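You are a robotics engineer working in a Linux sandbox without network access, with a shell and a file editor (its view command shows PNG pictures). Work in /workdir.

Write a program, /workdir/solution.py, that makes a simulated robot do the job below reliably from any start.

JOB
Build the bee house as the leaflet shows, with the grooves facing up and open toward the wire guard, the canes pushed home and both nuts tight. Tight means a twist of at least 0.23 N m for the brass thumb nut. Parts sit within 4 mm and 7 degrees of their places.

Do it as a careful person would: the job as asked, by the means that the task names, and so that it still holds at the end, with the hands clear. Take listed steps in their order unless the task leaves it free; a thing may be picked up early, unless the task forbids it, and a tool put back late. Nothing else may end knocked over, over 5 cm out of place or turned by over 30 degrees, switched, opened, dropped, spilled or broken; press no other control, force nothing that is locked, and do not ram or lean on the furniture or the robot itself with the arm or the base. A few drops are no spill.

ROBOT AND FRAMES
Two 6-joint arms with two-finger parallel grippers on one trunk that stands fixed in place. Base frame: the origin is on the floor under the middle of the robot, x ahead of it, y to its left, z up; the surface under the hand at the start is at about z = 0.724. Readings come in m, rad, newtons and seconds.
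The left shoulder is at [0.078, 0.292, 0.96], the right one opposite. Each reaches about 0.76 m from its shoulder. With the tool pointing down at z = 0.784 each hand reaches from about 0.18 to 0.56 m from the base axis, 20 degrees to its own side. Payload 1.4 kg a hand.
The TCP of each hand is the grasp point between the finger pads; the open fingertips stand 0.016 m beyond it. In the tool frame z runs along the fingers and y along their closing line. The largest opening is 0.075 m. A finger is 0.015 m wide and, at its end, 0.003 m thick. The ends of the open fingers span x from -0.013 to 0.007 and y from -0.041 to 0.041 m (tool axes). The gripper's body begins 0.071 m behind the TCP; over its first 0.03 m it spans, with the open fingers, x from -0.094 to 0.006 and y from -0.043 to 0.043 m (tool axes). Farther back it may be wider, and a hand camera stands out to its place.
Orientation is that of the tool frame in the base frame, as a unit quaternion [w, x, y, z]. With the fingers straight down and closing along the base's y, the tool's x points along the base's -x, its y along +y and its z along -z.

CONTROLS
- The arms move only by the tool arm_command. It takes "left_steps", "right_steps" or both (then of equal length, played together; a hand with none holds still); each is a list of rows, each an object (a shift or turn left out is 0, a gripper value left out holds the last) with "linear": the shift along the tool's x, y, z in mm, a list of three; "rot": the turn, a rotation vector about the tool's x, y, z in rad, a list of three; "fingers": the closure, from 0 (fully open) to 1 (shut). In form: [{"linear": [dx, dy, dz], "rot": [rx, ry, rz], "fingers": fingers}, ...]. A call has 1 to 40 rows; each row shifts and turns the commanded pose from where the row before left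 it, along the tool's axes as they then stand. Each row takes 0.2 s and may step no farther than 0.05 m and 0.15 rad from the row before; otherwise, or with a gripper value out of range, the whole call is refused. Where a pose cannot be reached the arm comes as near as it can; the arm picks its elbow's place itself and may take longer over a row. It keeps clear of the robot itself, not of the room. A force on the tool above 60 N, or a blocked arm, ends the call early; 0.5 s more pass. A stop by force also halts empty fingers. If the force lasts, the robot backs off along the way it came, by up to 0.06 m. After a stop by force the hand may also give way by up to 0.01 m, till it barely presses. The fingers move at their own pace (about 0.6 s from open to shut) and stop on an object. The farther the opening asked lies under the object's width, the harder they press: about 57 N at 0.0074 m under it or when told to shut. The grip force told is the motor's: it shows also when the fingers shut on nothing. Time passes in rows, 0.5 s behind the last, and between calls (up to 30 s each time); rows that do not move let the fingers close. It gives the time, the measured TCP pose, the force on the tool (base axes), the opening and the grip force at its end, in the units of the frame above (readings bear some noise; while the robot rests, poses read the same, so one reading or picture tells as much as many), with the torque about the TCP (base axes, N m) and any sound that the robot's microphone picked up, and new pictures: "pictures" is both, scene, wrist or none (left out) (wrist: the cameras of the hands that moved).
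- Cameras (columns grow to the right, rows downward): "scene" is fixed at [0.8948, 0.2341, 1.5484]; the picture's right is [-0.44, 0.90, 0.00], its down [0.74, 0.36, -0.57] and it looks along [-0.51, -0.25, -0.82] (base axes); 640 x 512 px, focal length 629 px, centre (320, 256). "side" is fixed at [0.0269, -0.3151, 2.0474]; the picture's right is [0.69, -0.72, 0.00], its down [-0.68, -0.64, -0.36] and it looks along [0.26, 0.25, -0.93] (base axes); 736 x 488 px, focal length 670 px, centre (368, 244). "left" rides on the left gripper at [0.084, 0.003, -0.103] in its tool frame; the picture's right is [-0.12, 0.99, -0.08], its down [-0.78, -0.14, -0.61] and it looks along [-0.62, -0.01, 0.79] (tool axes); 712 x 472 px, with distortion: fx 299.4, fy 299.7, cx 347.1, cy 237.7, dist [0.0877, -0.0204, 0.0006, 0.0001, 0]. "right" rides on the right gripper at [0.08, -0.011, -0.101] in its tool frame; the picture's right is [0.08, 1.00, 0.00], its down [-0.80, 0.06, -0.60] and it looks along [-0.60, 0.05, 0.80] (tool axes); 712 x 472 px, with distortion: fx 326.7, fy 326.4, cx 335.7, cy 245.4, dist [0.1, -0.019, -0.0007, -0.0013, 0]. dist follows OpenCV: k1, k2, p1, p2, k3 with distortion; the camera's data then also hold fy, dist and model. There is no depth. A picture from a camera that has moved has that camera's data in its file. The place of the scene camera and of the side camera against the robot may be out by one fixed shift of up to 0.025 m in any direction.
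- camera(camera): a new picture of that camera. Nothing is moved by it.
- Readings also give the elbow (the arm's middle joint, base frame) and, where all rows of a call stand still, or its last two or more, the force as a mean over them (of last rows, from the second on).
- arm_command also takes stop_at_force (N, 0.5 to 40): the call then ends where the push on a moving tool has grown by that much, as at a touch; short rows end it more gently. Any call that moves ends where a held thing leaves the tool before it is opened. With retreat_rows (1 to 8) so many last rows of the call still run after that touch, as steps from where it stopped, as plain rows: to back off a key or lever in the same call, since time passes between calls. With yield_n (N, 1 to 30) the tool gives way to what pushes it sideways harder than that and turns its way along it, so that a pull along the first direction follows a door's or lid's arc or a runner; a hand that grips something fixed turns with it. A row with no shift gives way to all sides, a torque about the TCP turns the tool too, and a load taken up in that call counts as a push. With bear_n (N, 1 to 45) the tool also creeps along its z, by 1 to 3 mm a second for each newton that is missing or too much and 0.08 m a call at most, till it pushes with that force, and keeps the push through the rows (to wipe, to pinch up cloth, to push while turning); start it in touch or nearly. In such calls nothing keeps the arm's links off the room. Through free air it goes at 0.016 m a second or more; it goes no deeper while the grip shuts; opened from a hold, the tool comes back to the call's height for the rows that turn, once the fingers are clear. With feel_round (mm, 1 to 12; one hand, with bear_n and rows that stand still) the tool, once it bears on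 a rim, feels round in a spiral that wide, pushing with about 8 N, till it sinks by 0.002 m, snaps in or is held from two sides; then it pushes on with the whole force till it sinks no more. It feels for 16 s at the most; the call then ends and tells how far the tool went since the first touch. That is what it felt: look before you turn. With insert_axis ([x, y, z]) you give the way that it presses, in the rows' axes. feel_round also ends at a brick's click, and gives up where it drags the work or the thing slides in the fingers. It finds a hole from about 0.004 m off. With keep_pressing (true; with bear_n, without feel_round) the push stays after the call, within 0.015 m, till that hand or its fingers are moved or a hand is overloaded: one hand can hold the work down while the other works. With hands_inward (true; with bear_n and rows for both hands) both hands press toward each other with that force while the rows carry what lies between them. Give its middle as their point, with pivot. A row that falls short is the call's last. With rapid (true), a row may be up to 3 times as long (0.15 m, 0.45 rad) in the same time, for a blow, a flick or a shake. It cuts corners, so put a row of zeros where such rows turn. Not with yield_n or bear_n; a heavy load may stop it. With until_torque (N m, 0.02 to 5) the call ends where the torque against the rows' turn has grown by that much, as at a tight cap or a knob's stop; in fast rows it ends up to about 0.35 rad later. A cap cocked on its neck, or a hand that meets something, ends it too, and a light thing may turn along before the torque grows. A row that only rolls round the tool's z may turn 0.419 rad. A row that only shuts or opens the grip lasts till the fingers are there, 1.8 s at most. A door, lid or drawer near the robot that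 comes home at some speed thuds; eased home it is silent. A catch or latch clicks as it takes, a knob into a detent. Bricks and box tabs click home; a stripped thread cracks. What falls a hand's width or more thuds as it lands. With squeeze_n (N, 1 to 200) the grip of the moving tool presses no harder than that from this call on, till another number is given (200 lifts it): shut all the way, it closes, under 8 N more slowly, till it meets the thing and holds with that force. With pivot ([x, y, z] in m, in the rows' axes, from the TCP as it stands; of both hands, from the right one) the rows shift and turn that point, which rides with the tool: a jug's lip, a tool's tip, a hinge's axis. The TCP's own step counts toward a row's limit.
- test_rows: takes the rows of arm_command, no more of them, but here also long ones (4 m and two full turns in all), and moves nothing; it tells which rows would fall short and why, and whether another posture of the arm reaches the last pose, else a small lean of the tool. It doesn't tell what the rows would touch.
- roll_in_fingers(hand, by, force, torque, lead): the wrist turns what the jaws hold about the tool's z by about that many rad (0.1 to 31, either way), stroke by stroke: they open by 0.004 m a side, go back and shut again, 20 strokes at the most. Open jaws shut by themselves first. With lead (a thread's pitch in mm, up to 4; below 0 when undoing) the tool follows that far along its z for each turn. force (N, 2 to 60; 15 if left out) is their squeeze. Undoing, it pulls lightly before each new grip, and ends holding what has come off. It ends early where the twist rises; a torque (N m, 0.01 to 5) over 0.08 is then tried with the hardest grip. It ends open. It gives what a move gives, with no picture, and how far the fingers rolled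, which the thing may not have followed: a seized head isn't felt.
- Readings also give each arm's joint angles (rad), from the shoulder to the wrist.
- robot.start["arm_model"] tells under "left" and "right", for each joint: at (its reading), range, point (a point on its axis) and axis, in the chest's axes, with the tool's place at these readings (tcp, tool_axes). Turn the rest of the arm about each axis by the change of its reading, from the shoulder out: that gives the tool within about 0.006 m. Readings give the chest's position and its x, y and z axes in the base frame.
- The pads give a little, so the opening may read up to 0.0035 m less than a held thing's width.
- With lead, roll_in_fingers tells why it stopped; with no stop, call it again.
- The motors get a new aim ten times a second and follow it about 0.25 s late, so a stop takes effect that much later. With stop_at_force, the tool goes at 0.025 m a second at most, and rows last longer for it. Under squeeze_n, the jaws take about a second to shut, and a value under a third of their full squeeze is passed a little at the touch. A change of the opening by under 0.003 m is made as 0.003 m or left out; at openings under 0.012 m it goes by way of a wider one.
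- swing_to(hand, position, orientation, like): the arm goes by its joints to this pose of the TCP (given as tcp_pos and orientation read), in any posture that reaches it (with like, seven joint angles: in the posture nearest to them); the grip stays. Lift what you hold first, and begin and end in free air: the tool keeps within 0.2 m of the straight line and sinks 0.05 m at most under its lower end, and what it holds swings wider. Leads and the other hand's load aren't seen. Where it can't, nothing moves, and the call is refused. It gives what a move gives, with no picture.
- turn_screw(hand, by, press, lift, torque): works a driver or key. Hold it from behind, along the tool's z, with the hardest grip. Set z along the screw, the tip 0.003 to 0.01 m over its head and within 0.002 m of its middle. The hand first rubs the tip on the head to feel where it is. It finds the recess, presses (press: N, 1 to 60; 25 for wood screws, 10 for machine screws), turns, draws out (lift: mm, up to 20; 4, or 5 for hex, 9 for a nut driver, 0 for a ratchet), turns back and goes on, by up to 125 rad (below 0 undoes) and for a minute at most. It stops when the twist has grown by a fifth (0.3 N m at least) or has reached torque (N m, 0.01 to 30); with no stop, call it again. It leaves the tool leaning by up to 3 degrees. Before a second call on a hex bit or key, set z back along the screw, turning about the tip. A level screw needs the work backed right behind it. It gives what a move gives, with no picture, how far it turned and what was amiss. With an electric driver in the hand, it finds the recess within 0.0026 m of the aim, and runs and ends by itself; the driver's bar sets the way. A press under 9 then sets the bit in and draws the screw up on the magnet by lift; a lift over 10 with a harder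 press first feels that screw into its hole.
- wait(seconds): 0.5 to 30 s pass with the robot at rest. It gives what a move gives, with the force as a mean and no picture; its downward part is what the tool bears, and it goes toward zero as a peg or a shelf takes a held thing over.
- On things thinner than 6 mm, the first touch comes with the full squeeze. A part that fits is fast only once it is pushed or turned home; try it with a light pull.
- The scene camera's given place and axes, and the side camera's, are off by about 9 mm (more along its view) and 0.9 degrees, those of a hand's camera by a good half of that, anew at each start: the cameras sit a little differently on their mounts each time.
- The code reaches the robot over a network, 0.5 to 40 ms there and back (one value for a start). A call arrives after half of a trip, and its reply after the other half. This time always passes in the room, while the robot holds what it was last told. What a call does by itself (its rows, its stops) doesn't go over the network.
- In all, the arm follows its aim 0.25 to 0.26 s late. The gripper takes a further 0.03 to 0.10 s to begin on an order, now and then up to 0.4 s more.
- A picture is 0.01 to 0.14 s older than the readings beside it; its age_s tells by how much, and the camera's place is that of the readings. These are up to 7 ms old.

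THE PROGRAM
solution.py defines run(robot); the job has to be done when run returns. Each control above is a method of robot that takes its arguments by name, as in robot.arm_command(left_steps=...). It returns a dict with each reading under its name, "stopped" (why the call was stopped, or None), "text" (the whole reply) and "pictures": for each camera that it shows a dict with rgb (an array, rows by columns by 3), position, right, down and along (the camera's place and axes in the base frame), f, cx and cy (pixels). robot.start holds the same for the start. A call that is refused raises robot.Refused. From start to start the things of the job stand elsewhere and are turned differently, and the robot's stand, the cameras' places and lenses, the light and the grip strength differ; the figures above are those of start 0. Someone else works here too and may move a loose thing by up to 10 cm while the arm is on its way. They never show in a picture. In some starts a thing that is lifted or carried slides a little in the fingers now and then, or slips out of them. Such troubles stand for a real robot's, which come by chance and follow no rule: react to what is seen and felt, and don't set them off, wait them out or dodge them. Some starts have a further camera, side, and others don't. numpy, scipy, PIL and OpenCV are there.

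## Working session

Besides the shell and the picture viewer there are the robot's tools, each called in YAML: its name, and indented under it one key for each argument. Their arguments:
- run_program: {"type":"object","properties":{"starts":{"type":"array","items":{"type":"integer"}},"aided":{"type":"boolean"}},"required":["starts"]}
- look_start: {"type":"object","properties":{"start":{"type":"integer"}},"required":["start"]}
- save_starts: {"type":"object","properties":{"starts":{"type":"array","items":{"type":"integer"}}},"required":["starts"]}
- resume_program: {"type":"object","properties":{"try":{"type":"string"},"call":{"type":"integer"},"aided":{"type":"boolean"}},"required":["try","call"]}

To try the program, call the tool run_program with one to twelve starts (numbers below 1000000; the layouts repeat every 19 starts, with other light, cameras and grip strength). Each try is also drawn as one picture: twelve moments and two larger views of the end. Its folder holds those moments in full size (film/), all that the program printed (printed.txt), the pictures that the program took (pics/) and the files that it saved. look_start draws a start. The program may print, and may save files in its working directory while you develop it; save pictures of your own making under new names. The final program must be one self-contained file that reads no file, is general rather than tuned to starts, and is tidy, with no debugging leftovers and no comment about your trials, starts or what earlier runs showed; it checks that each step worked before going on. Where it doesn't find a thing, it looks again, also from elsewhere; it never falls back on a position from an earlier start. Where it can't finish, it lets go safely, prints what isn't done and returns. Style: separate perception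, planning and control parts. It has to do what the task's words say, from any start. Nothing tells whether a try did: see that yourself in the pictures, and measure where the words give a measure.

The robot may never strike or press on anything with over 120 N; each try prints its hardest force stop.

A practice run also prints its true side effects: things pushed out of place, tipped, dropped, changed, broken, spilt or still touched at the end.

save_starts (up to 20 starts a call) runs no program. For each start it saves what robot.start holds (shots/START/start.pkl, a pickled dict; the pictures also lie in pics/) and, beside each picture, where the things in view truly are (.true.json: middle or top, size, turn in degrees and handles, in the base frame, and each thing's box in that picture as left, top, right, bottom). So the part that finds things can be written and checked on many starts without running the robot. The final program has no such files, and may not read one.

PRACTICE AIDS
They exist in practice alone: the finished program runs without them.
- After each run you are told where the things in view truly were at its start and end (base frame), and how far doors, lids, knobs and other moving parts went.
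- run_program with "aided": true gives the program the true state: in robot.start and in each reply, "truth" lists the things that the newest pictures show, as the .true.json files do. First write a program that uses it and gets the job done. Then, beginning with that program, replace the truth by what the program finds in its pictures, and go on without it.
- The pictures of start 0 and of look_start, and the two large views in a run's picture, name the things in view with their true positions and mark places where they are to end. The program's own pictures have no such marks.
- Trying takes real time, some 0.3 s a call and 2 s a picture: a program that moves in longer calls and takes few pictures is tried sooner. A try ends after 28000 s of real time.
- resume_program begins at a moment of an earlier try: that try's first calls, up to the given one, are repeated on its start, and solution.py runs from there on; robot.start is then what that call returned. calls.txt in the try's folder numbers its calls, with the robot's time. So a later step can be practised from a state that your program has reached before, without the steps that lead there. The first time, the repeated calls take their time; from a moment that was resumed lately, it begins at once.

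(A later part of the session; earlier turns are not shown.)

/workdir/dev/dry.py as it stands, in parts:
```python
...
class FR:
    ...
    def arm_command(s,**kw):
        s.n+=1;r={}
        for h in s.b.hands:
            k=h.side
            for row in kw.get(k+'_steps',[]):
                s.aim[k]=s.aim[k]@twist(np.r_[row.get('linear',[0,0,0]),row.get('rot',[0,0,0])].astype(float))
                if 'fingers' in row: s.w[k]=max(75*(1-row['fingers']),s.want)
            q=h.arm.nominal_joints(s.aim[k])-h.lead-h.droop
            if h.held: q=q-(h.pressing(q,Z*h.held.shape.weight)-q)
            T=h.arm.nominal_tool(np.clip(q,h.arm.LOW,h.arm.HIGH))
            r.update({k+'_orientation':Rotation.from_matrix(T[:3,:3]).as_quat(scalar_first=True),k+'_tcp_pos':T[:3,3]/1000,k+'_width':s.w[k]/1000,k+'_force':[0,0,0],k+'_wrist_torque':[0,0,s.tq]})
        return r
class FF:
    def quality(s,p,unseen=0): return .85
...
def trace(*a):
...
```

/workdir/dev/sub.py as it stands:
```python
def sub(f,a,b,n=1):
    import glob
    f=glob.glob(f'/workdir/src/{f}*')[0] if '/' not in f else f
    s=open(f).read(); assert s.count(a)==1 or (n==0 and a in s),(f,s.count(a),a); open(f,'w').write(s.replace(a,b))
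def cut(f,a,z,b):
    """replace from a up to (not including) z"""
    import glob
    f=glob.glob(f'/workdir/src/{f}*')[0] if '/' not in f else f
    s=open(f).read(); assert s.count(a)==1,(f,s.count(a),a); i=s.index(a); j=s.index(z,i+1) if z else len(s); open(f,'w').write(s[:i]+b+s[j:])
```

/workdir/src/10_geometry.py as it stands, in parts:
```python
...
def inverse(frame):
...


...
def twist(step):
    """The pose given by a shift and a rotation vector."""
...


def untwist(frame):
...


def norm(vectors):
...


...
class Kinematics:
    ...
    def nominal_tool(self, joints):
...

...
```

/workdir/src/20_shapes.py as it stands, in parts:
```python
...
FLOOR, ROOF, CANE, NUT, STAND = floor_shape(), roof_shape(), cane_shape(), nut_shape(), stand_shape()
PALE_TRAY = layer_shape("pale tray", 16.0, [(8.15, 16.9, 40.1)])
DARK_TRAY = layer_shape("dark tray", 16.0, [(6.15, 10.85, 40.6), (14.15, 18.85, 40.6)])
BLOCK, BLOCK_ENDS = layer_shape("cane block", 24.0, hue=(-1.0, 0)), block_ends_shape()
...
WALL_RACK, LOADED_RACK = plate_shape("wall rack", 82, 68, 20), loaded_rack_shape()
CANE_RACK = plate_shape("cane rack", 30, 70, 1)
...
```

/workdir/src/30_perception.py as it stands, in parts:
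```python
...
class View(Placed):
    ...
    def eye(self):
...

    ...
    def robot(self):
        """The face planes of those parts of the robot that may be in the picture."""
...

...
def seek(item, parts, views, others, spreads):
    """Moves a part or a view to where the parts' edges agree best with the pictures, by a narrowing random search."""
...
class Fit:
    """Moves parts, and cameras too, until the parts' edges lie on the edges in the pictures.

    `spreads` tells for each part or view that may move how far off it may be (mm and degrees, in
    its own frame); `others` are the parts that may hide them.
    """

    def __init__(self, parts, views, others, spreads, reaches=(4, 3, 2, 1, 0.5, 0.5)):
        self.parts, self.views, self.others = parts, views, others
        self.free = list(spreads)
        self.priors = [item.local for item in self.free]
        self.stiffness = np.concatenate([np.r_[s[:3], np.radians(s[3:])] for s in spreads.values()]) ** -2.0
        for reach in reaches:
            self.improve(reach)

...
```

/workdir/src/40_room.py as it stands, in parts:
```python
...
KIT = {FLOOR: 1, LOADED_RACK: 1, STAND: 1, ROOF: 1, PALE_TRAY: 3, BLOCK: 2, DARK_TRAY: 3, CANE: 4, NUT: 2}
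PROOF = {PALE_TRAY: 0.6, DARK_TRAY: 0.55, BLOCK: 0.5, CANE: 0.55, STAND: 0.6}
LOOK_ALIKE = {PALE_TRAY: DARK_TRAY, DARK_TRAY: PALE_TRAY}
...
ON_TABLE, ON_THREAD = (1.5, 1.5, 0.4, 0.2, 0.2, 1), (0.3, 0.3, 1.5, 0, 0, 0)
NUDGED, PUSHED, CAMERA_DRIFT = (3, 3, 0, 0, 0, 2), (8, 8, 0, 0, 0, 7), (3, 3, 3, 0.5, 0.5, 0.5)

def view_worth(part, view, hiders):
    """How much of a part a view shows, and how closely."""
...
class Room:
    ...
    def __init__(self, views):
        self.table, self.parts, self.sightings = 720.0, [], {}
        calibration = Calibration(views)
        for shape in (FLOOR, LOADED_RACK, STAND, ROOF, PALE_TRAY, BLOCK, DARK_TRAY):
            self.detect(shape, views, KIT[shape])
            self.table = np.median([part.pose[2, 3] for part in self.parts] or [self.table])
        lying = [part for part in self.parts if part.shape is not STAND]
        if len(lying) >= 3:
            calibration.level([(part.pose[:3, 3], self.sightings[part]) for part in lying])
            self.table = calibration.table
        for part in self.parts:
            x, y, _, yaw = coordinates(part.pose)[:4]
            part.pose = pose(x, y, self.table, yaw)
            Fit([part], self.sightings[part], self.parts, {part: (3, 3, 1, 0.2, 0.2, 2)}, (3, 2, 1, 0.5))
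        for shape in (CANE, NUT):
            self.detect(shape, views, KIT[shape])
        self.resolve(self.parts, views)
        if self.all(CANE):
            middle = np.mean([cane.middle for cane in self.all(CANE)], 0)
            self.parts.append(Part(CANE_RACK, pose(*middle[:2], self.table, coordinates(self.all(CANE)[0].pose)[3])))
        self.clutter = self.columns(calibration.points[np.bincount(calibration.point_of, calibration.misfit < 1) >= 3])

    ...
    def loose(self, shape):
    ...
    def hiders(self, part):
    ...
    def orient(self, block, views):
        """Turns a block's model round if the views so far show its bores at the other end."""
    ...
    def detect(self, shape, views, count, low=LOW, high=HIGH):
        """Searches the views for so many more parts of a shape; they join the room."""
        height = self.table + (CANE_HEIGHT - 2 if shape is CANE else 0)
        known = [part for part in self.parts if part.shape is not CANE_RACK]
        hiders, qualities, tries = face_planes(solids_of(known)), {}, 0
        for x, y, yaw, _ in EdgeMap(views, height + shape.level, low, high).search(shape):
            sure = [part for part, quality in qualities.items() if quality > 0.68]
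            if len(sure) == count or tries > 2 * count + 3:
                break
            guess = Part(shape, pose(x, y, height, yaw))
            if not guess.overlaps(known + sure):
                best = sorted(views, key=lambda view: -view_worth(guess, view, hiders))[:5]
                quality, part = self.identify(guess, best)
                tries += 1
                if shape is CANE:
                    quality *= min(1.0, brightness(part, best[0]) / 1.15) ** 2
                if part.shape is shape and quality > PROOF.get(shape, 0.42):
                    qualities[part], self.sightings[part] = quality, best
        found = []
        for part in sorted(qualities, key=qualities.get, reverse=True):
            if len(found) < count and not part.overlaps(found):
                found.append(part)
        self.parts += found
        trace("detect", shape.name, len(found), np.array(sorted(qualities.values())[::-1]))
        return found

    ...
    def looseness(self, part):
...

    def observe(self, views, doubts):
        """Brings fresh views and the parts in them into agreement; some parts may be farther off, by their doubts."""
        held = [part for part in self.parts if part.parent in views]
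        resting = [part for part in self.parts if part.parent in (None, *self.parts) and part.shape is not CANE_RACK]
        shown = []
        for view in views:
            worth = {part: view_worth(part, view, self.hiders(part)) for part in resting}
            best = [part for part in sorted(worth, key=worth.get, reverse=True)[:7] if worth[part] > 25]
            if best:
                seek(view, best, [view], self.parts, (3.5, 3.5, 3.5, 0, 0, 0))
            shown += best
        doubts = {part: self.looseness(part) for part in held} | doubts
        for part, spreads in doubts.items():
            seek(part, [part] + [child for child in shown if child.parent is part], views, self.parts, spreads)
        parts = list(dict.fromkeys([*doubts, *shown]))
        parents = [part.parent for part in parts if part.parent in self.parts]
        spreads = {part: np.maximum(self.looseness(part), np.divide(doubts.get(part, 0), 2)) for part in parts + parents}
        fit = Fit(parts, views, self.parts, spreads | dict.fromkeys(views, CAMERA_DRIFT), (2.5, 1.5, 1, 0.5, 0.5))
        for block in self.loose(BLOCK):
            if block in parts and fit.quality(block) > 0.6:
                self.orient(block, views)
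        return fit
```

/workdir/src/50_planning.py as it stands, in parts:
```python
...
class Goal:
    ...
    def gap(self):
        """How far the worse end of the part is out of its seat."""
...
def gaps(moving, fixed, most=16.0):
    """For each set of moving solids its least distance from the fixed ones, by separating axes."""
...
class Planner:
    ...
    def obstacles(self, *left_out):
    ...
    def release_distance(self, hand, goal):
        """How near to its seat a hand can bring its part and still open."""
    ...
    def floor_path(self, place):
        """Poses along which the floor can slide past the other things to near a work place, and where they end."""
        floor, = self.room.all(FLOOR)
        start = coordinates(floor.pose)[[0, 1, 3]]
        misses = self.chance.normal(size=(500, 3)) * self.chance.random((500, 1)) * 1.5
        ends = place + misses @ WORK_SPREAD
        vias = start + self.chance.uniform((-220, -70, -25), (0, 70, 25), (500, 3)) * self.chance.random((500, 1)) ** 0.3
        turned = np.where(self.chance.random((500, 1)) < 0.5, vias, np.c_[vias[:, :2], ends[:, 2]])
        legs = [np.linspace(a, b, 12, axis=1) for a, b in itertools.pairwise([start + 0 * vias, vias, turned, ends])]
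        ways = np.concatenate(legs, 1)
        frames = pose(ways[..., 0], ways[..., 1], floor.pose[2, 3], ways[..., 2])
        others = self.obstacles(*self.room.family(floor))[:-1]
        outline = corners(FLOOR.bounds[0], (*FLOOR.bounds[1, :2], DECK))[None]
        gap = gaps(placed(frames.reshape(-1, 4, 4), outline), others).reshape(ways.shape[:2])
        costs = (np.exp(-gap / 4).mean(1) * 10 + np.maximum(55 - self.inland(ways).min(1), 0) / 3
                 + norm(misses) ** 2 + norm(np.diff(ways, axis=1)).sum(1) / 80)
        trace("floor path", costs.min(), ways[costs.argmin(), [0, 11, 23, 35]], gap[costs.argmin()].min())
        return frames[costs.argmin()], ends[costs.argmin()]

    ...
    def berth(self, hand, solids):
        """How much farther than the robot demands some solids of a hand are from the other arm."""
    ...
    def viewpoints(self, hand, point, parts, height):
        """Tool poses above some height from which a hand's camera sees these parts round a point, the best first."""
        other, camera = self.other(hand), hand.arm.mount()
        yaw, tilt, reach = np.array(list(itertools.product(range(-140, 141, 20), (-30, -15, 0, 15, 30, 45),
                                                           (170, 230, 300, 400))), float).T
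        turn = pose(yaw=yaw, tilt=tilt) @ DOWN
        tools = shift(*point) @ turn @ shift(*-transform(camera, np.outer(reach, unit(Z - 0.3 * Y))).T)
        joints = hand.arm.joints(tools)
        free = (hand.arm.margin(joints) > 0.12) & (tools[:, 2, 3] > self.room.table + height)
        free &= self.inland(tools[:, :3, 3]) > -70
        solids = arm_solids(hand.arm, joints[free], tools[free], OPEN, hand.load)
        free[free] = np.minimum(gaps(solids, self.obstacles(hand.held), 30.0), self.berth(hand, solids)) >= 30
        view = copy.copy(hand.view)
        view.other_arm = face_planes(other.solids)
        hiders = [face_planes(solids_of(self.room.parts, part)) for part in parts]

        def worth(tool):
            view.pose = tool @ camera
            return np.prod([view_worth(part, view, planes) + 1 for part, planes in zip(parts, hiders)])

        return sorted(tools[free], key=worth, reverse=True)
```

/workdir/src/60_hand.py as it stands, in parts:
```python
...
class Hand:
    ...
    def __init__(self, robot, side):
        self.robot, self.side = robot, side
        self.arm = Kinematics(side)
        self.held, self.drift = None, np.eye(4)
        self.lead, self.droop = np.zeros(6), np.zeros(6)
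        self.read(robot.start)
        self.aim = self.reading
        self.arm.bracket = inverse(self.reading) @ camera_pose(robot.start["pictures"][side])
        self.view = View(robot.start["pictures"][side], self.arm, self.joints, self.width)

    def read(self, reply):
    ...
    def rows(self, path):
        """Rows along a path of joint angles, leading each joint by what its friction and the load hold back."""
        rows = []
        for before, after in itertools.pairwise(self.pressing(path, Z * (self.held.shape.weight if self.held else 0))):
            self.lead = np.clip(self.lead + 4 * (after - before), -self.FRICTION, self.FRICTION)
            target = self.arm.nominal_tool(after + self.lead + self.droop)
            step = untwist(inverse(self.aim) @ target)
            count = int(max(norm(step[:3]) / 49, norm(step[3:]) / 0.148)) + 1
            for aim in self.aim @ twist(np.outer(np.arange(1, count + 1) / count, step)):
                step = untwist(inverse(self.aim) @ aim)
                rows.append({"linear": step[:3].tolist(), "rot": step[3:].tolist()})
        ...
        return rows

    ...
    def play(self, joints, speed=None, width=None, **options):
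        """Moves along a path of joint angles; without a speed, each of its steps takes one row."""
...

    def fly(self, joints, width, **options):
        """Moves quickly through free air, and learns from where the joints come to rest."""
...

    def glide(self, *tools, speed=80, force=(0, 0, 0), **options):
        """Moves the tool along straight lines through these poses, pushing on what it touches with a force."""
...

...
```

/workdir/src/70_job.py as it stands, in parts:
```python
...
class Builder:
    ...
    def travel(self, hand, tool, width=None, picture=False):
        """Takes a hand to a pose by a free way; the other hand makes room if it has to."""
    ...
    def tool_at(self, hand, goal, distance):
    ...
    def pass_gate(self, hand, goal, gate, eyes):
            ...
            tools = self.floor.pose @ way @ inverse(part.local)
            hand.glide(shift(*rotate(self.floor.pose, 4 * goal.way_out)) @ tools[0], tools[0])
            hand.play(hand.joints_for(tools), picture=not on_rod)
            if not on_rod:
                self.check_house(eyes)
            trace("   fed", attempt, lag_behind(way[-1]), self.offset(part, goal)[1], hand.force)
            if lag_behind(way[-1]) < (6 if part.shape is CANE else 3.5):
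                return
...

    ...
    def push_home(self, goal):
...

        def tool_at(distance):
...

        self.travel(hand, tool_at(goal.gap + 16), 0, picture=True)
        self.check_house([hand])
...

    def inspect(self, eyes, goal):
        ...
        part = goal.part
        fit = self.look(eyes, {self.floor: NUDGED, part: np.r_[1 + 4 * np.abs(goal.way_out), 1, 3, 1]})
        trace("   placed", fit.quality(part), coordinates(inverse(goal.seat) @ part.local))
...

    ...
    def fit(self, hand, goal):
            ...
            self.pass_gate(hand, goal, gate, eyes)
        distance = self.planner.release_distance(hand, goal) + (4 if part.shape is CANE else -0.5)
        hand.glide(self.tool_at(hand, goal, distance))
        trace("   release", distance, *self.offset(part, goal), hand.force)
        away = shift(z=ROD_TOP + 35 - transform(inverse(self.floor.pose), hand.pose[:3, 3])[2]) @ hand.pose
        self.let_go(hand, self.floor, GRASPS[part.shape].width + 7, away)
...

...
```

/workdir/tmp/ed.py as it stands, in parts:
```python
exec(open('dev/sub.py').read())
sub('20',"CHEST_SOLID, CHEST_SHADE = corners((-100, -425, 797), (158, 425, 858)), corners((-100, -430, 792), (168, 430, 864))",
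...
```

```bash
cd /workdir && sed -n '/^class Part/,$p' src/20_shapes.py | head -20; cat > tmp/e.py <<'E'
exec(open('dev/sub.py').read())
sub('60','''        self.lead, self.droop = np.zeros(6), np.zeros(6)
        self.read(robot.start)
        self.aim = self.reading
''','''        self.lead = np.zeros(6)
        self.read(robot.start)
        self.aim = self.wanted = self.reading
''')
sub('60','after + self.lead + self.droop','after + self.lead')
sub('60','''        rows = []
        for before''','''        rows, self.wanted = [], self.arm.nominal_tool(path[-1])
        for before''')
cut('60','    def fly(','    def glide','''    def trim(self):
        """Learns from how far off the hand has come to rest after a move through free air."""
        miss = untwist(inverse(self.wanted) @ self.reading)
        self.aim = self.aim @ twist(miss * np.clip(norm(miss[:3]) / 10, 0.35, 1))
        trace("    trim", self.side[0], (self.reading - self.wanted)[:3, 3], np.degrees(miss[3:]))

    def fly(self, joints, width, **options):
        self.drift = np.eye(4)
        self.play(joints, 220, width, **options)
        self.trim()

''')
sub('dev/dry.py','-h.lead-h.droop','-h.lead')
sub('70','''tools[0], tools[0])
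            hand.play''','''tools[0], tools[0])
            if norm(hand.force) < 3:
                hand.trim()
            hand.play''')
sub('70','else 3.5):','else 4.5):')
sub('70','''        self.travel(hand, tool_at(goal.gap + 16), 0, picture=True)''','''        self.travel(hand, tool_at(max(goal.gap + 16, goal.slack + 10)), 0, picture=True)''')
sub('70','np.r_[1 + 4 * np.abs(goal.way_out), 1, 3, 1]','np.r_[1 + (4 + goal.gap / 5) * np.abs(goal.way_out), 1, 3, 1]')
sub('70','''        distance = self.planner.release_distance(hand, goal) + (4 if part.shape is CANE else -0.5)
        hand.glide(self.tool_at(hand, goal, distance))
''','''        distance = self.planner.release_distance(hand, goal)
        distance = max(distance + 4, 40) if part.shape is CANE else distance - 0.5
        hand.glide(self.tool_at(hand, goal, distance))
''')
sub('50','''        free[free] = np.minimum(gaps(solids, self.obstacles(hand.held), 30.0), self.berth(hand, solids)) >= 30
''','''        free[free] = ((np.minimum(gaps(solids, self.obstacles(hand.held), 30.0), self.berth(hand, solids)) >= 30)
                      & (self.berth(hand, solids + 70 * Z) > 5))
''')
sub('50','''        costs = (np.exp(-gap / 4).mean(1) * 10 +''','''        costs = (np.exp(-gap / 4).mean(1) * 10 + np.exp(-gap.min(1) / 3) * 3 +''')
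sub('40','''PROOF = {PALE_TRAY: 0.6, DARK_TRAY: 0.55, BLOCK: 0.5, CANE: 0.55, STAND: 0.6}''','''PROOF = {PALE_TRAY: 0.6, STAND: 0.6, BLOCK: 0.5, FLOOR: 0.42, LOADED_RACK: 0.42, ROOF: 0.42, NUT: 0.42}''')
sub('40','PROOF.get(shape, 0.42)','PROOF.get(shape, 0.55)')
sub('40','(3, 3, 3, 0.5, 0.5, 0.5)','(2, 2, 2, 0.5, 0.5, 0.5)')
cut('40','    def observe(',None,'''    def base(self, part):
        return part.parent if part.parent in self.parts else part

    def observe(self, views, doubts):
        """Brings fresh views and the parts in them into agreement; some parts may be farther off, by their doubts.

        A thing on the table that the views do not confirm keeps its pose, and is sought more widely next time.
        """
        priors = {item: item.local for item in self.parts + views}
        held = [part for part in self.parts if part.parent in views]
        resting = [part for part in self.parts if not self.base(part).parent and part.shape is not CANE_RACK]
        shown = []
        for view in views:
            worth = {part: view_worth(part, view, self.hiders(part)) for part in resting}
            best = [part for part in sorted(worth, key=worth.get, reverse=True)[:7] if worth[part] > 25]
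            if marks := [part for part in best if self.base(part) not in self.astray]:
                seek(view, marks, [view], self.parts, (3.5, 3.5, 3.5, 0, 0, 0))
            shown += best
        doubts = ({part: self.looseness(part) for part in held} | doubts
                  | {part: PUSHED for part in map(self.base, shown) if part in self.astray})
        for part, spreads in doubts.items():
            seek(part, [part] + [child for child in shown if child.parent is part], views, self.parts, spreads)
        parts = list(dict.fromkeys([*doubts, *shown]))
        bases = list(dict.fromkeys(map(self.base, parts)))
        spreads = {part: np.maximum(self.looseness(part), doubts.get(part, 0)) for part in parts + bases}
        fit = Fit(parts, views, self.parts, spreads | dict.fromkeys(views, CAMERA_DRIFT), (2.5, 1.5, 1, 0.5, 0.5), priors)
        unconfirmed = {part for part in bases if not part.parent and fit.quality(part, unseen=1.0) < 0.5}
        self.astray = self.astray - set(bases) | unconfirmed
        for part in spreads:
            if self.base(part) in unconfirmed:
                part.local = priors[part]
            elif part in self.loose(BLOCK) and fit.quality(part) > 0.6:
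                self.orient(part, views)
        return fit
''')
sub('40','self.table, self.parts, self.sightings = 720.0, [], {}','self.table, self.parts, self.sightings, self.astray = 720.0, [], {}, set()')
sub('30','''    `spreads` tells for each part or view that may move how far off it may be (mm and degrees, in
    its own frame); `others` are the parts that may hide them.''','''    `spreads` tells for each part or view that may move how far it may be (mm and degrees, in its own
    frame) from its present pose, or from that in `priors`; `others` are the parts that may hide them.''')
sub('30','reaches=(4, 3, 2, 1, 0.5, 0.5)):','reaches=(4, 3, 2, 1, 0.5, 0.5), priors=None):')
sub('30','[item.local for item in self.free]','[priors[item] if priors else item.local for item in self.free]')
E
python3 tmp/e.py; grep -n "Fit(" src/*.py | cut -c1-170; cat dry; (./dry $(seq 0 18) > tmp/dry.txt 2>&1; cat tmp/dry.txt)
```

```text
class Part(Placed):
    """A thing in the room, with its pose as last seen."""

    def __init__(self, shape, frame):
        super().__init__(frame)
        self.shape = shape
        self.direction_proof = 0.0

    @property
    def solids(self):
        return transform(self.pose, self.shape.solids)

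    @property
    def edges(self):
        edges = self.shape.edges.copy()
        edges["point"] = transform(self.pose, edges["point"])
        for name in ("tangent", "face", "other", "dark"):
            edges[name] = rotate(self.pose, edges[name])
        return edges

src/40_room.py:72:            Fit([part], self.sightings[part], self.parts, {part: (3, 3, 1, 0.2, 0.2, 2)}, (3, 2, 1, 0.5))
src/40_room.py:164:        fits = [Fit([part], views, self.parts, {part: (5, 5, 4, 0.6, 0.6, 3)}, (5, 3, 2, 1, 0.5)) for part in parts]
src/40_room.py:199:        fit = Fit(parts, views, self.parts, spreads | dict.fromkeys(views, CAMERA_DRIFT), (2.5, 1.5, 1, 0.5, 0.5), priors)
#!/bin/bash
cd /workdir; export OMP_NUM_THREADS=1 OPENBLAS_NUM_THREADS=1
echo "$@" | tr ' ' '\n' | xargs -P2 -n1 ./py dev/dry.py > tmp/dry.txt 2>&1; sort -n tmp/dry.txt
                                                                                                                                                                                                         ~~~~~~~^^^^^^^^^^^^^^^^
                                                                                                                                                                                                         ~~~~~~~^^^^^^^^^^^^^^^^
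                                                                                                                                                                                                         ~~~~~~~^^^^^^^^^^^^^^^^
                                                                                                                                                                                                         ~~~~~~~^^^^^^^^^^^^^^^^
                                                                                                                                                                                                         ~~~~~~~^^^^^^^^^^^^^^^^
                                                                                                                                                                                                         ~~~~~~~^^^^^^^^^^^^^^^^
                                                                                                                                                                                                         ~~~~~~~^^^^^^^^^^^^^^^^
                                                                                                                                                                                                         ~~~~~~~^^^^^^^^^^^^^^^^
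                                                                                                                                                                                                         ~~~~~~~^^^^^^^^^^^^^^^^
                                                                                                                                                                                                         ~~~~~~~^^^^^^^^^^^^^^^^
                                                                                                                                                                                                         ~~~~~~~^^^^^^^^^^^^^^^^
                                                                                                                                                                                                         ~~~~~~~^^^^^^^^^^^^^^^^
                                                                                                                                                                                                         ~~~~~~~^^^^^^^^^^^^^^^^
                                                                                                                                                                                                         ~~~~~~~^^^^^^^^^^^^^^^^
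                                                                                                                                                                                                         ~~~~~~~^^^^^^^^^^^^^^^^
                                                                                                                                                                                                         ~~~~~~~^^^^^^^^^^^^^^^^
                                                                                                                                                                                                         ~~~~~~~^^^^^^^^^^^^^^^^
                                                                                                                                                                                                         ~~~~~~~^^^^^^^^^^^^^^^^
                                                                                                                                                                                                         ~~~~~~~^^^^^^^^^^^^^^^^
                           ~~~~~~^^^^^^^^^^^^^^^^^^^^^^^^^^^^^^^^^^^^^^^^^^^^^^^^^^^^^^^^^^^^^^^^^^^^^^^^^^^^^^
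                           ~~~~~~^^^^^^^^^^^^^^^^^^^^^^^^^^^^^^^^^^^^^^^^^^^^^^^^^^^^^^^^^^^^^^^^^^^^^^^^^^^^^^
                           ~~~~~~^^^^^^^^^^^^^^^^^^^^^^^^^^^^^^^^^^^^^^^^^^^^^^^^^^^^^^^^^^^^^^^^^^^^^^^^^^^^^^
                           ~~~~~~^^^^^^^^^^^^^^^^^^^^^^^^^^^^^^^^^^^^^^^^^^^^^^^^^^^^^^^^^^^^^^^^^^^^^^^^^^^^^^
                           ~~~~~~^^^^^^^^^^^^^^^^^^^^^^^^^^^^^^^^^^^^^^^^^^^^^^^^^^^^^^^^^^^^^^^^^^^^^^^^^^^^^^
                           ~~~~~~^^^^^^^^^^^^^^^^^^^^^^^^^^^^^^^^^^^^^^^^^^^^^^^^^^^^^^^^^^^^^^^^^^^^^^^^^^^^^^
                           ~~~~~~^^^^^^^^^^^^^^^^^^^^^^^^^^^^^^^^^^^^^^^^^^^^^^^^^^^^^^^^^^^^^^^^^^^^^^^^^^^^^^
                           ~~~~~~^^^^^^^^^^^^^^^^^^^^^^^^^^^^^^^^^^^^^^^^^^^^^^^^^^^^^^^^^^^^^^^^^^^^^^^^^^^^^^
                           ~~~~~~^^^^^^^^^^^^^^^^^^^^^^^^^^^^^^^^^^^^^^^^^^^^^^^^^^^^^^^^^^^^^^^^^^^^^^^^^^^^^^
                           ~~~~~~^^^^^^^^^^^^^^^^^^^^^^^^^^^^^^^^^^^^^^^^^^^^^^^^^^^^^^^^^^^^^^^^^^^^^^^^^^^^^^
                           ~~~~~~^^^^^^^^^^^^^^^^^^^^^^^^^^^^^^^^^^^^^^^^^^^^^^^^^^^^^^^^^^^^^^^^^^^^^^^^^^^^^^
                           ~~~~~~^^^^^^^^^^^^^^^^^^^^^^^^^^^^^^^^^^^^^^^^^^^^^^^^^^^^^^^^^^^^^^^^^^^^^^^^^^^^^^
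                           ~~~~~~^^^^^^^^^^^^^^^^^^^^^^^^^^^^^^^^^^^^^^^^^^^^^^^^^^^^^^^^^^^^^^^^^^^^^^^^^^^^^^
                           ~~~~~~^^^^^^^^^^^^^^^^^^^^^^^^^^^^^^^^^^^^^^^^^^^^^^^^^^^^^^^^^^^^^^^^^^^^^^^^^^^^^^
                           ~~~~~~^^^^^^^^^^^^^^^^^^^^^^^^^^^^^^^^^^^^^^^^^^^^^^^^^^^^^^^^^^^^^^^^^^^^^^^^^^^^^^
                           ~~~~~~^^^^^^^^^^^^^^^^^^^^^^^^^^^^^^^^^^^^^^^^^^^^^^^^^^^^^^^^^^^^^^^^^^^^^^^^^^^^^^
                           ~~~~~~^^^^^^^^^^^^^^^^^^^^^^^^^^^^^^^^^^^^^^^^^^^^^^^^^^^^^^^^^^^^^^^^^^^^^^^^^^^^^^
                           ~~~~~~^^^^^^^^^^^^^^^^^^^^^^^^^^^^^^^^^^^^^^^^^^^^^^^^^^^^^^^^^^^^^^^^^^^^^^^^^^^^^^
                           ~~~~~~^^^^^^^^^^^^^^^^^^^^^^^^^^^^^^^^^^^^^^^^^^^^^^^^^^^^^^^^^^^^^^^^^^^^^^^^^^^^^^
                        ~~~~~~~~~^^^^^^
                        ~~~~~~~~~^^^^^^
                        ~~~~~~~~~^^^^^^
                        ~~~~~~~~~^^^^^^
                        ~~~~~~~~~^^^^^^
                        ~~~~~~~~~^^^^^^
                        ~~~~~~~~~^^^^^^
                        ~~~~~~~~~^^^^^^
                        ~~~~~~~~~^^^^^^
                        ~~~~~~~~~^^^^^^
                        ~~~~~~~~~^^^^^^
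                        ~~~~~~~~~^^^^^^
                        ~~~~~~~~~^^^^^^
                        ~~~~~~~~~^^^^^^
                        ~~~~~~~~~^^^^^^
                        ~~~~~~~~~^^^^^^
                        ~~~~~~~~~^^^^^^
                        ~~~~~~~~~^^^^^^
                        ~~~~~~~~~^^^^^^
               ~~~~~~~~~~^^^^^^^^^^^^^^^^^^^^^^^^^^^^^^^^^^^^^^^^^^^^^^^
               ~~~~~~~~~~^^^^^^^^^^^^^^^^^^^^^^^^^^^^^^^^^^^^^^^^^^^^^^^
               ~~~~~~~~~~^^^^^^^^^^^^^^^^^^^^^^^^^^^^^^^^^^^^^^^^^^^^^^^
               ~~~~~~~~~~^^^^^^^^^^^^^^^^^^^^^^^^^^^^^^^^^^^^^^^^^^^^^^^
               ~~~~~~~~~~^^^^^^^^^^^^^^^^^^^^^^^^^^^^^^^^^^^^^^^^^^^^^^^
               ~~~~~~~~~~^^^^^^^^^^^^^^^^^^^^^^^^^^^^^^^^^^^^^^^^^^^^^^^
               ~~~~~~~~~~^^^^^^^^^^^^^^^^^^^^^^^^^^^^^^^^^^^^^^^^^^^^^^^
               ~~~~~~~~~~^^^^^^^^^^^^^^^^^^^^^^^^^^^^^^^^^^^^^^^^^^^^^^^
               ~~~~~~~~~~^^^^^^^^^^^^^^^^^^^^^^^^^^^^^^^^^^^^^^^^^^^^^^^
               ~~~~~~~~~~^^^^^^^^^^^^^^^^^^^^^^^^^^^^^^^^^^^^^^^^^^^^^^^
               ~~~~~~~~~~^^^^^^^^^^^^^^^^^^^^^^^^^^^^^^^^^^^^^^^^^^^^^^^
               ~~~~~~~~~~^^^^^^^^^^^^^^^^^^^^^^^^^^^^^^^^^^^^^^^^^^^^^^^
               ~~~~~~~~~~^^^^^^^^^^^^^^^^^^^^^^^^^^^^^^^^^^^^^^^^^^^^^^^
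               ~~~~~~~~~~^^^^^^^^^^^^^^^^^^^^^^^^^^^^^^^^^^^^^^^^^^^^^^^
               ~~~~~~~~~~^^^^^^^^^^^^^^^^^^^^^^^^^^^^^^^^^^^^^^^^^^^^^^^
               ~~~~~~~~~~^^^^^^^^^^^^^^^^^^^^^^^^^^^^^^^^^^^^^^^^^^^^^^^
               ~~~~~~~~~~^^^^^^^^^^^^^^^^^^^^^^^^^^^^^^^^^^^^^^^^^^^^^^^
               ~~~~~~~~~~^^^^^^^^^^^^^^^^^^^^^^^^^^^^^^^^^^^^^^^^^^^^^^^
               ~~~~~~~~~~^^^^^^^^^^^^^^^^^^^^^^^^^^^^^^^^^^^^^^^^^^^^^^^
           ~~~~~~~~~~~~~~~~~~~~~~~~~~~~~~~~~~~~~~~~~~~~~~~~^^^^^^^^^^^^^^^^^^^^^^^^^^^^^^^^^^
           ~~~~~~~~~~~~~~~~~~~~~~~~~~~~~~~~~~~~~~~~~~~~~~~~^^^^^^^^^^^^^^^^^^^^^^^^^^^^^^^^^^
           ~~~~~~~~~~~~~~~~~~~~~~~~~~~~~~~~~~~~~~~~~~~~~~~~^^^^^^^^^^^^^^^^^^^^^^^^^^^^^^^^^^
           ~~~~~~~~~~~~~~~~~~~~~~~~~~~~~~~~~~~~~~~~~~~~~~~~^^^^^^^^^^^^^^^^^^^^^^^^^^^^^^^^^^
           ~~~~~~~~~~~~~~~~~~~~~~~~~~~~~~~~~~~~~~~~~~~~~~~~^^^^^^^^^^^^^^^^^^^^^^^^^^^^^^^^^^
           ~~~~~~~~~~~~~~~~~~~~~~~~~~~~~~~~~~~~~~~~~~~~~~~~^^^^^^^^^^^^^^^^^^^^^^^^^^^^^^^^^^
           ~~~~~~~~~~~~~~~~~~~~~~~~~~~~~~~~~~~~~~~~~~~~~~~~^^^^^^^^^^^^^^^^^^^^^^^^^^^^^^^^^^
           ~~~~~~~~~~~~~~~~~~~~~~~~~~~~~~~~~~~~~~~~~~~~~~~~^^^^^^^^^^^^^^^^^^^^^^^^^^^^^^^^^^
           ~~~~~~~~~~~~~~~~~~~~~~~~~~~~~~~~~~~~~~~~~~~~~~~~^^^^^^^^^^^^^^^^^^^^^^^^^^^^^^^^^^
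           ~~~~~~~~~~~~~~~~~~~~~~~~~~~~~~~~~~~~~~~~~~~~~~~~^^^^^^^^^^^^^^^^^^^^^^^^^^^^^^^^^^
           ~~~~~~~~~~~~~~~~~~~~~~~~~~~~~~~~~~~~~~~~~~~~~~~~^^^^^^^^^^^^^^^^^^^^^^^^^^^^^^^^^^
           ~~~~~~~~~~~~~~~~~~~~~~~~~~~~~~~~~~~~~~~~~~~~~~~~^^^^^^^^^^^^^^^^^^^^^^^^^^^^^^^^^^
           ~~~~~~~~~~~~~~~~~~~~~~~~~~~~~~~~~~~~~~~~~~~~~~~~^^^^^^^^^^^^^^^^^^^^^^^^^^^^^^^^^^
           ~~~~~~~~~~~~~~~~~~~~~~~~~~~~~~~~~~~~~~~~~~~~~~~~^^^^^^^^^^^^^^^^^^^^^^^^^^^^^^^^^^
           ~~~~~~~~~~~~~~~~~~~~~~~~~~~~~~~~~~~~~~~~~~~~~~~~^^^^^^^^^^^^^^^^^^^^^^^^^^^^^^^^^^
           ~~~~~~~~~~~~~~~~~~~~~~~~~~~~~~~~~~~~~~~~~~~~~~~~^^^^^^^^^^^^^^^^^^^^^^^^^^^^^^^^^^
           ~~~~~~~~~~~~~~~~~~~~~~~~~~~~~~~~~~~~~~~~~~~~~~~~^^^^^^^^^^^^^^^^^^^^^^^^^^^^^^^^^^
           ~~~~~~~~~~~~~~~~~~~~~~~~~~~~~~~~~~~~~~~~~~~~~~~~^^^^^^^^^^^^^^^^^^^^^^^^^^^^^^^^^^
           ~~~~~~~~~~~~~~~~~~~~~~~~~~~~~~~~~~~~~~~~~~~~~~~~^^^^^^^^^^^^^^^^^^^^^^^^^^^^^^^^^^
    gap = gaps(arm_solids(hand.arm, hand.arm.joints(tools), tools, OPEN), self.obstacles(), 40.0)
    gap = gaps(arm_solids(hand.arm, hand.arm.joints(tools), tools, OPEN), self.obstacles(), 40.0)
    gap = gaps(arm_solids(hand.arm, hand.arm.joints(tools), tools, OPEN), self.obstacles(), 40.0)
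    gap = gaps(arm_solids(hand.arm, hand.arm.joints(tools), tools, OPEN), self.obstacles(), 40.0)
    gap = gaps(arm_solids(hand.arm, hand.arm.joints(tools), tools, OPEN), self.obstacles(), 40.0)
    gap = gaps(arm_solids(hand.arm, hand.arm.joints(tools), tools, OPEN), self.obstacles(), 40.0)
    gap = gaps(arm_solids(hand.arm, hand.arm.joints(tools), tools, OPEN), self.obstacles(), 40.0)
    gap = gaps(arm_solids(hand.arm, hand.arm.joints(tools), tools, OPEN), self.obstacles(), 40.0)
    gap = gaps(arm_solids(hand.arm, hand.arm.joints(tools), tools, OPEN), self.obstacles(), 40.0)
    gap = gaps(arm_solids(hand.arm, hand.arm.joints(tools), tools, OPEN), self.obstacles(), 40.0)
    gap = gaps(arm_solids(hand.arm, hand.arm.joints(tools), tools, OPEN), self.obstacles(), 40.0)
    gap = gaps(arm_solids(hand.arm, hand.arm.joints(tools), tools, OPEN), self.obstacles(), 40.0)
    gap = gaps(arm_solids(hand.arm, hand.arm.joints(tools), tools, OPEN), self.obstacles(), 40.0)
    gap = gaps(arm_solids(hand.arm, hand.arm.joints(tools), tools, OPEN), self.obstacles(), 40.0)
    gap = gaps(arm_solids(hand.arm, hand.arm.joints(tools), tools, OPEN), self.obstacles(), 40.0)
    gap = gaps(arm_solids(hand.arm, hand.arm.joints(tools), tools, OPEN), self.obstacles(), 40.0)
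    gap = gaps(arm_solids(hand.arm, hand.arm.joints(tools), tools, OPEN), self.obstacles(), 40.0)
    gap = gaps(arm_solids(hand.arm, hand.arm.joints(tools), tools, OPEN), self.obstacles(), 40.0)
    gap = gaps(arm_solids(hand.arm, hand.arm.joints(tools), tools, OPEN), self.obstacles(), 40.0)
    return np.concatenate([placed(tools, np.concatenate([gripper_solids(width), WRIST_SOLIDS, [camera], load]))]
    return np.concatenate([placed(tools, np.concatenate([gripper_solids(width), WRIST_SOLIDS, [camera], load]))]
    return np.concatenate([placed(tools, np.concatenate([gripper_solids(width), WRIST_SOLIDS, [camera], load]))]
    return np.concatenate([placed(tools, np.concatenate([gripper_solids(width), WRIST_SOLIDS, [camera], load]))]
    return np.concatenate([placed(tools, np.concatenate([gripper_solids(width), WRIST_SOLIDS, [camera], load]))]
    return np.concatenate([placed(tools, np.concatenate([gripper_solids(width), WRIST_SOLIDS, [camera], load]))]
    return np.concatenate([placed(tools, np.concatenate([gripper_solids(width), WRIST_SOLIDS, [camera], load]))]
    return np.concatenate([placed(tools, np.concatenate([gripper_solids(width), WRIST_SOLIDS, [camera], load]))]
    return np.concatenate([placed(tools, np.concatenate([gripper_solids(width), WRIST_SOLIDS, [camera], load]))]
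    return np.concatenate([placed(tools, np.concatenate([gripper_solids(width), WRIST_SOLIDS, [camera], load]))]
    return np.concatenate([placed(tools, np.concatenate([gripper_solids(width), WRIST_SOLIDS, [camera], load]))]
    return np.concatenate([placed(tools, np.concatenate([gripper_solids(width), WRIST_SOLIDS, [camera], load]))]
    return np.concatenate([placed(tools, np.concatenate([gripper_solids(width), WRIST_SOLIDS, [camera], load]))]
    return np.concatenate([placed(tools, np.concatenate([gripper_solids(width), WRIST_SOLIDS, [camera], load]))]
    return np.concatenate([placed(tools, np.concatenate([gripper_solids(width), WRIST_SOLIDS, [camera], load]))]
< truncated lines 156-162 >
...hape(frames.shape[:-1] + solids.shape)
    return transform(frames, solids.reshape(-1, 3)).reshape(frames.shape[:-1] + solids.shape)
    return transform(frames, solids.reshape(-1, 3)).reshape(frames.shape[:-1] + solids.shape)
    return transform(frames, solids.reshape(-1, 3)).reshape(frames.shape[:-1] + solids.shape)
    return transform(frames, solids.reshape(-1, 3)).reshape(frames.shape[:-1] + solids.shape)
    return transform(frames, solids.reshape(-1, 3)).reshape(frames.shape[:-1] + solids.shape)
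    return transform(frames, solids.reshape(-1, 3)).reshape(frames.shape[:-1] + solids.shape)
    return transform(frames, solids.reshape(-1, 3)).reshape(frames.shape[:-1] + solids.shape)
    return transform(frames, solids.reshape(-1, 3)).reshape(frames.shape[:-1] + solids.shape)
    return transform(frames, solids.reshape(-1, 3)).reshape(frames.shape[:-1] + solids.shape)
    return transform(frames, solids.reshape(-1, 3)).reshape(frames.shape[:-1] + solids.shape)
    return transform(frames, solids.reshape(-1, 3)).reshape(frames.shape[:-1] + solids.shape)
    return transform(frames, solids.reshape(-1, 3)).reshape(frames.shape[:-1] + solids.shape)
    return transform(frames, solids.reshape(-1, 3)).reshape(frames.shape[:-1] + solids.shape)
    return transform(frames, solids.reshape(-1, 3)).reshape(frames.shape[:-1] + solids.shape)
    return transform(frames, solids.reshape(-1, 3)).reshape(frames.shape[:-1] + solids.shape)
    return transform(frames, solids.reshape(-1, 3)).reshape(frames.shape[:-1] + solids.shape)
    s=int(arg)%19;b=loadb(f'tmp/b{s}.pkl');b.__class__=Dry;b.rng=np.random.default_rng(int(arg));b.planner.chance=np.random.default_rng(int(arg));b.robot=FR(b);b.steps=leaflet_steps();b.planner.ground=Planner(b.room,b.hands).ground;OUT=[];t=time.time()
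    s=int(arg)%19;b=loadb(f'tmp/b{s}.pkl');b.__class__=Dry;b.rng=np.random.default_rng(int(arg));b.planner.chance=np.random.default_rng(int(arg));b.robot=FR(b);b.steps=leaflet_steps();b.planner.ground=Planner(b.room,b.hands).ground;OUT=[];t=time.time()
    s=int(arg)%19;b=loadb(f'tmp/b{s}.pkl');b.__class__=Dry;b.rng=np.random.default_rng(int(arg));b.planner.chance=np.random.default_rng(int(arg));b.robot=FR(b);b.steps=leaflet_steps();b.planner.ground=Planner(b.room,b.hands).ground;OUT=[];t=time.time()
    s=int(arg)%19;b=loadb(f'tmp/b{s}.pkl');b.__class__=Dry;b.rng=np.random.default_rng(int(arg));b.planner.chance=np.random.default_rng(int(arg));b.robot=FR(b);b.steps=leaflet_steps();b.planner.ground=Planner(b.room,b.hands).ground;OUT=[];t=time.time()
    s=int(arg)%19;b=loadb(f'tmp/b{s}.pkl');b.__class__=Dry;b.rng=np.random.default_rng(int(arg));b.planner.chance=np.random.default_rng(int(arg));b.robot=FR(b);b.steps=leaflet_steps();b.planner.ground=Planner(b.room,b.hands).ground;OUT=[];t=time.time()
    s=int(arg)%19;b=loadb(f'tmp/b{s}.pkl');b.__class__=Dry;b.rng=np.random.default_rng(int(arg));b.planner.chance=np.random.default_rng(int(arg));b.robot=FR(b);b.steps=leaflet_steps();b.planner.ground=Planner(b.room,b.hands).ground;OUT=[];t=time.time()
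    s=int(arg)%19;b=loadb(f'tmp/b{s}.pkl');b.__class__=Dry;b.rng=np.random.default_rng(int(arg));b.planner.chance=np.random.default_rng(int(arg));b.robot=FR(b);b.steps=leaflet_steps();b.planner.ground=Planner(b.room,b.hands).ground;OUT=[];t=time.time()
    s=int(arg)%19;b=loadb(f'tmp/b{s}.pkl');b.__class__=Dry;b.rng=np.random.default_rng(int(arg));b.planner.chance=np.random.default_rng(int(arg));b.robot=FR(b);b.steps=leaflet_steps();b.planner.ground=Planner(b.room,b.hands).ground;OUT=[];t=time.time()
    s=int(arg)%19;b=loadb(f'tmp/b{s}.pkl');b.__class__=Dry;b.rng=np.random.default_rng(int(arg));b.planner.chance=np.random.default_rng(int(arg));b.robot=FR(b);b.steps=leaflet_steps();b.planner.ground=Planner(b.room,b.hands).ground;OUT=[];t=time.time()
    s=int(arg)%19;b=loadb(f'tmp/b{s}.pkl');b.__class__=Dry;b.rng=np.random.default_rng(int(arg));b.planner.chance=np.random.default_rng(int(arg));b.robot=FR(b);b.steps=leaflet_steps();b.planner.ground=Planner(b.room,b.hands).ground;OUT=[];t=time.time()
    s=int(arg)%19;b=loadb(f'tmp/b{s}.pkl');b.__class__=Dry;b.rng=np.random.default_rng(int(arg));b.planner.chance=np.random.default_rng(int(arg));b.robot=FR(b);b.steps=leaflet_steps();b.planner.ground=Planner(b.room,b.hands).ground;OUT=[];t=time.time()
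    s=int(arg)%19;b=loadb(f'tmp/b{s}.pkl');b.__class__=Dry;b.rng=np.random.default_rng(int(arg));b.planner.chance=np.random.default_rng(int(arg));b.robot=FR(b);b.steps=leaflet_steps();b.planner.ground=Planner(b.room,b.hands).ground;OUT=[];t=time.time()
    s=int(arg)%19;b=loadb(f'tmp/b{s}.pkl');b.__class__=Dry;b.rng=np.random.default_rng(int(arg));b.planner.chance=np.random.default_rng(int(arg));b.robot=FR(b);b.steps=leaflet_steps();b.planner.ground=Planner(b.room,b.hands).ground;OUT=[];t=time.time()
    s=int(arg)%19;b=loadb(f'tmp/b{s}.pkl');b.__class__=Dry;b.rng=np.random.default_rng(int(arg));b.planner.chance=np.random.default_rng(int(arg));b.robot=FR(b);b.steps=leaflet_steps();b.planner.ground=Planner(b.room,b.hands).ground;OUT=[];t=time.time()
    s=int(arg)%19;b=loadb(f'tmp/b{s}.pkl');b.__class__=Dry;b.rng=np.random.default_rng(int(arg));b.planner.chance=np.random.default_rng(int(arg));b.robot=FR(b);b.steps=leaflet_steps();b.planner.ground=Planner(b.room,b.hands).ground;OUT=[];t=time.time()
    s=int(arg)%19;b=loadb(f'tmp/b{s}.pkl');b.__class__=Dry;b.rng=np.random.default_rng(int(arg));b.planner.chance=np.random.default_rng(int(arg));b.robot=FR(b);b.steps=leaflet_steps();b.planner.ground=Planner(b.room,b.hands).ground;OUT=[];t=time.time()
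    s=int(arg)%19;b=loadb(f'tmp/b{s}.pkl');b.__class__=Dry;b.rng=np.random.default_rng(int(arg));b.planner.chance=np.random.default_rng(int(arg));b.robot=FR(b);b.steps=leaflet_steps();b.planner.ground=Planner(b.room,b.hands).ground;OUT=[];t=time.time()
    s=int(arg)%19;b=loadb(f'tmp/b{s}.pkl');b.__class__=Dry;b.rng=np.random.default_rng(int(arg));b.planner.chance=np.random.default_rng(int(arg));b.robot=FR(b);b.steps=leaflet_steps();b.planner.ground=Planner(b.room,b.hands).ground;OUT=[];t=time.time()
    s=int(arg)%19;b=loadb(f'tmp/b{s}.pkl');b.__class__=Dry;b.rng=np.random.default_rng(int(arg));b.planner.chance=np.random.default_rng(int(arg));b.robot=FR(b);b.steps=leaflet_steps();b.planner.ground=Planner(b.room,b.hands).ground;OUT=[];t=time.time()
    self.homes = {hand: self.home(hand) for hand in hands}
    self.homes = {hand: self.home(hand) for hand in hands}
    self.homes = {hand: self.home(hand) for hand in hands}
    self.homes = {hand: self.home(hand) for hand in hands}
    self.homes = {hand: self.home(hand) for hand in hands}
    self.homes = {hand: self.home(hand) for hand in hands}
    self.homes = {hand: self.home(hand) for hand in hands}
    self.homes = {hand: self.home(hand) for hand in hands}
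    self.homes = {hand: self.home(hand) for hand in hands}
    self.homes = {hand: self.home(hand) for hand in hands}
    self.homes = {hand: self.home(hand) for hand in hands}
    self.homes = {hand: self.home(hand) for hand in hands}
    self.homes = {hand: self.home(hand) for hand in hands}
    self.homes = {hand: self.home(hand) for hand in hands}
    self.homes = {hand: self.home(hand) for hand in hands}
    self.homes = {hand: self.home(hand) for hand in hands}
    self.homes = {hand: self.home(hand) for hand in hands}
    self.homes = {hand: self.home(hand) for hand in hands}
    self.homes = {hand: self.home(hand) for hand in hands}
  File "/workdir/dev/dry.py", line 51, in <module>
  File "/workdir/dev/dry.py", line 51, in <module>
  File "/workdir/dev/dry.py", line 51, in <module>
  File "/workdir/dev/dry.py", line 51, in <module>
  File "/workdir/dev/dry.py", line 51, in <module>
  File "/workdir/dev/dry.py", line 51, in <module>
  File "/workdir/dev/dry.py", line 51, in <module>
  File "/workdir/dev/dry.py", line 51, in <module>
  File "/workdir/dev/dry.py", line 51, in <module>
  File "/workdir/dev/dry.py", line 51, in <module>
  File "/workdir/dev/dry.py", line 51, in <module>
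  File "/workdir/dev/dry.py", line 51, in <module>
  File "/workdir/dev/dry.py", line 51, in <module>
  File "/workdir/dev/dry.py", line 51, in <module>
  File "/workdir/dev/dry.py", line 51, in <module>
  File "/workdir/dev/dry.py", line 51, in <module>
  File "/workdir/dev/dry.py", line 51, in <module>
  File "/workdir/dev/dry.py", line 51, in <module>
  File "/workdir/dev/dry.py", line 51, in <module>
  File "/workdir/src/50_planning.py", line 134, in placed
  File "/workdir/src/50_planning.py", line 134, in placed
  File "/workdir/src/50_planning.py", line 134, in placed
  File "/workdir/src/50_planning.py", line 134, in placed
  File "/workdir/src/50_planning.py", line 134, in placed
  File "/workdir/src/50_planning.py", line 134, in placed
  File "/workdir/src/50_planning.py", line 134, in placed
  File "/workdir/src/50_planning.py", line 134, in placed
  File "/workdir/src/50_planning.py", line 134, in placed
  File "/workdir/src/50_planning.py", line 134, in placed
  File "/workdir/src/50_planning.py", line 134, in placed
  File "/workdir/src/50_planning.py", line 134, in placed
  File "/workdir/src/50_planning.py", line 134, in placed
  File "/workdir/src/50_planning.py", line 134, in placed
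  File "/workdir/src/50_planning.py", line 134, in placed
  File "/workdir/src/50_planning.py", line 134, in placed
  File "/workdir/src/50_planning.py", line 134, in placed
  File "/workdir/src/50_planning.py", line 134, in placed
  File "/workdir/src/50_planning.py", line 134, in placed
  File "/workdir/src/50_planning.py", line 159, in arm_solids
  File "/workdir/src/50_planning.py", line 159, in arm_solids
  File "/workdir/src/50_planning.py", line 159, in arm_solids
  File "/workdir/src/50_planning.py", line 159, in arm_solids
  File "/workdir/src/50_planning.py", line 159, in arm_solids
  File "/workdir/src/50_planning.py", line 159, in arm_solids
  File "/workdir/src/50_planning.py", line 159, in arm_solids
  File "/workdir/src/50_planning.py", line 159, in arm_solids
  File "/workdir/src/50_planning.py", line 159, in arm_solids
  File "/workdir/src/50_planning.py", line 159, in arm_solids
  File "/workdir/src/50_planning.py", line 159, in arm_solids
  File "/workdir/src/50_planning.py", line 159, in arm_solids
  File "/workdir/src/50_planning.py", line 159, in arm_solids
  File "/workdir/src/50_planning.py", line 159, in arm_solids
  File "/workdir/src/50_planning.py", line 159, in arm_solids
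  File "/workdir/src/50_planning.py", line 159, in arm_solids
  File "/workdir/src/50_planning.py", line 159, in arm_solids
  File "/workdir/src/50_planning.py", line 159, in arm_solids
  File "/workdir/src/50_planning.py", line 159, in arm_solids
  File "/workdir/src/50_planning.py", line 192, in __init__
  File "/workdir/src/50_planning.py", line 192, in __init__
  File "/workdir/src/50_planning.py", line 192, in __init__
  File "/workdir/src/50_planning.py", line 192, in __init__
  File "/workdir/src/50_planning.py", line 192, in __init__
  File "/workdir/src/50_planning.py", line 192, in __init__
  File "/workdir/src/50_planning.py", line 192, in __init__
  File "/workdir/src/50_planning.py", line 192, in __init__
  File "/workdir/src/50_planning.py", line 192, in __init__
  File "/workdir/src/50_planning.py", line 192, in __init__
  File "/workdir/src/50_planning.py", line 192, in __init__
  File "/workdir/src/50_planning.py", line 192, in __init__
  File "/workdir/src/50_planning.py", line 192, in __init__
  File "/workdir/src/50_planning.py", line 192, in __init__
  File "/workdir/src/50_planning.py", line 192, in __init__
  File "/workdir/src/50_planning.py", line 192, in __init__
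  File "/workdir/src/50_planning.py", line 192, in __init__
  File "/workdir/src/50_planning.py", line 192, in __init__
  File "/workdir/src/50_planning.py", line 192, in __init__
  File "/workdir/src/50_planning.py", line 198, in home
  File "/workdir/src/50_planning.py", line 198, in home
  File "/workdir/src/50_planning.py", line 198, in home
  File "/workdir/src/50_planning.py", line 198, in home
  File "/workdir/src/50_planning.py", line 198, in home
  File "/workdir/src/50_planning.py", line 198, in home
  File "/workdir/src/50_planning.py", line 198, in home
  File "/workdir/src/50_planning.py", line 198, in home
  File "/workdir/src/50_planning.py", line 198, in home
  File "/workdir/src/50_planning.py", line 198, in home
  File "/workdir/src/50_planning.py", line 198, in home
  File "/workdir/src/50_planning.py", line 198, in home
  File "/workdir/src/50_planning.py", line 198, in home
  File "/workdir/src/50_planning.py", line 198, in home
  File "/workdir/src/50_planning.py", line 198, in home
  File "/workdir/src/50_planning.py", line 198, in home
  File "/workdir/src/50_planning.py", line 198, in home
  File "/workdir/src/50_planning.py", line 198, in home
  File "/workdir/src/50_planning.py", line 198, in home
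Traceback (most recent call last):
Traceback (most recent call last):
Traceback (most recent call last):
Traceback (most recent call last):
Traceback (most recent call last):
Traceback (most recent call last):
Traceback (most recent call last):
Traceback (most recent call last):
Traceback (most recent call last):
Traceback (most recent call last):
Traceback (most recent call last):
Traceback (most recent call last):
Traceback (most recent call last):
Traceback (most recent call last):
Traceback (most recent call last):
Traceback (most recent call last):
Traceback (most recent call last):
Traceback (most recent call last):
Traceback (most recent call last):
ValueError: cannot reshape array of size 15552 into shape (54,4,12,8,3)
ValueError: cannot reshape array of size 15552 into shape (54,4,12,8,3)
ValueError: cannot reshape array of size 15552 into shape (54,4,12,8,3)
ValueError: cannot reshape array of size 15552 into shape (54,4,12,8,3)
ValueError: cannot reshape array of size 15552 into shape (54,4,12,8,3)
ValueError: cannot reshape array of size 15552 into shape (54,4,12,8,3)
ValueError: cannot reshape array of size 15552 into shape (54,4,12,8,3)
ValueError: cannot reshape array of size 15552 into shape (54,4,12,8,3)
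ValueError: cannot reshape array of size 15552 into shape (54,4,12,8,3)
ValueError: cannot reshape array of size 15552 into shape (54,4,12,8,3)
ValueError: cannot reshape array of size 15552 into shape (54,4,12,8,3)
ValueError: cannot reshape array of size 15552 into shape (54,4,12,8,3)
ValueError: cannot reshape array of size 15552 into shape (54,4,12,8,3)
ValueError: cannot reshape array of size 15552 into shape (54,4,12,8,3)
ValueError: cannot reshape array of size 15552 into shape (54,4,12,8,3)
ValueError: cannot reshape array of size 15552 into shape (54,4,12,8,3)
ValueError: cannot reshape array of size 15552 into shape (54,4,12,8,3)
ValueError: cannot reshape array of size 15552 into shape (54,4,12,8,3)
ValueError: cannot reshape array of size 15552 into shape (54,4,12,8,3)
```

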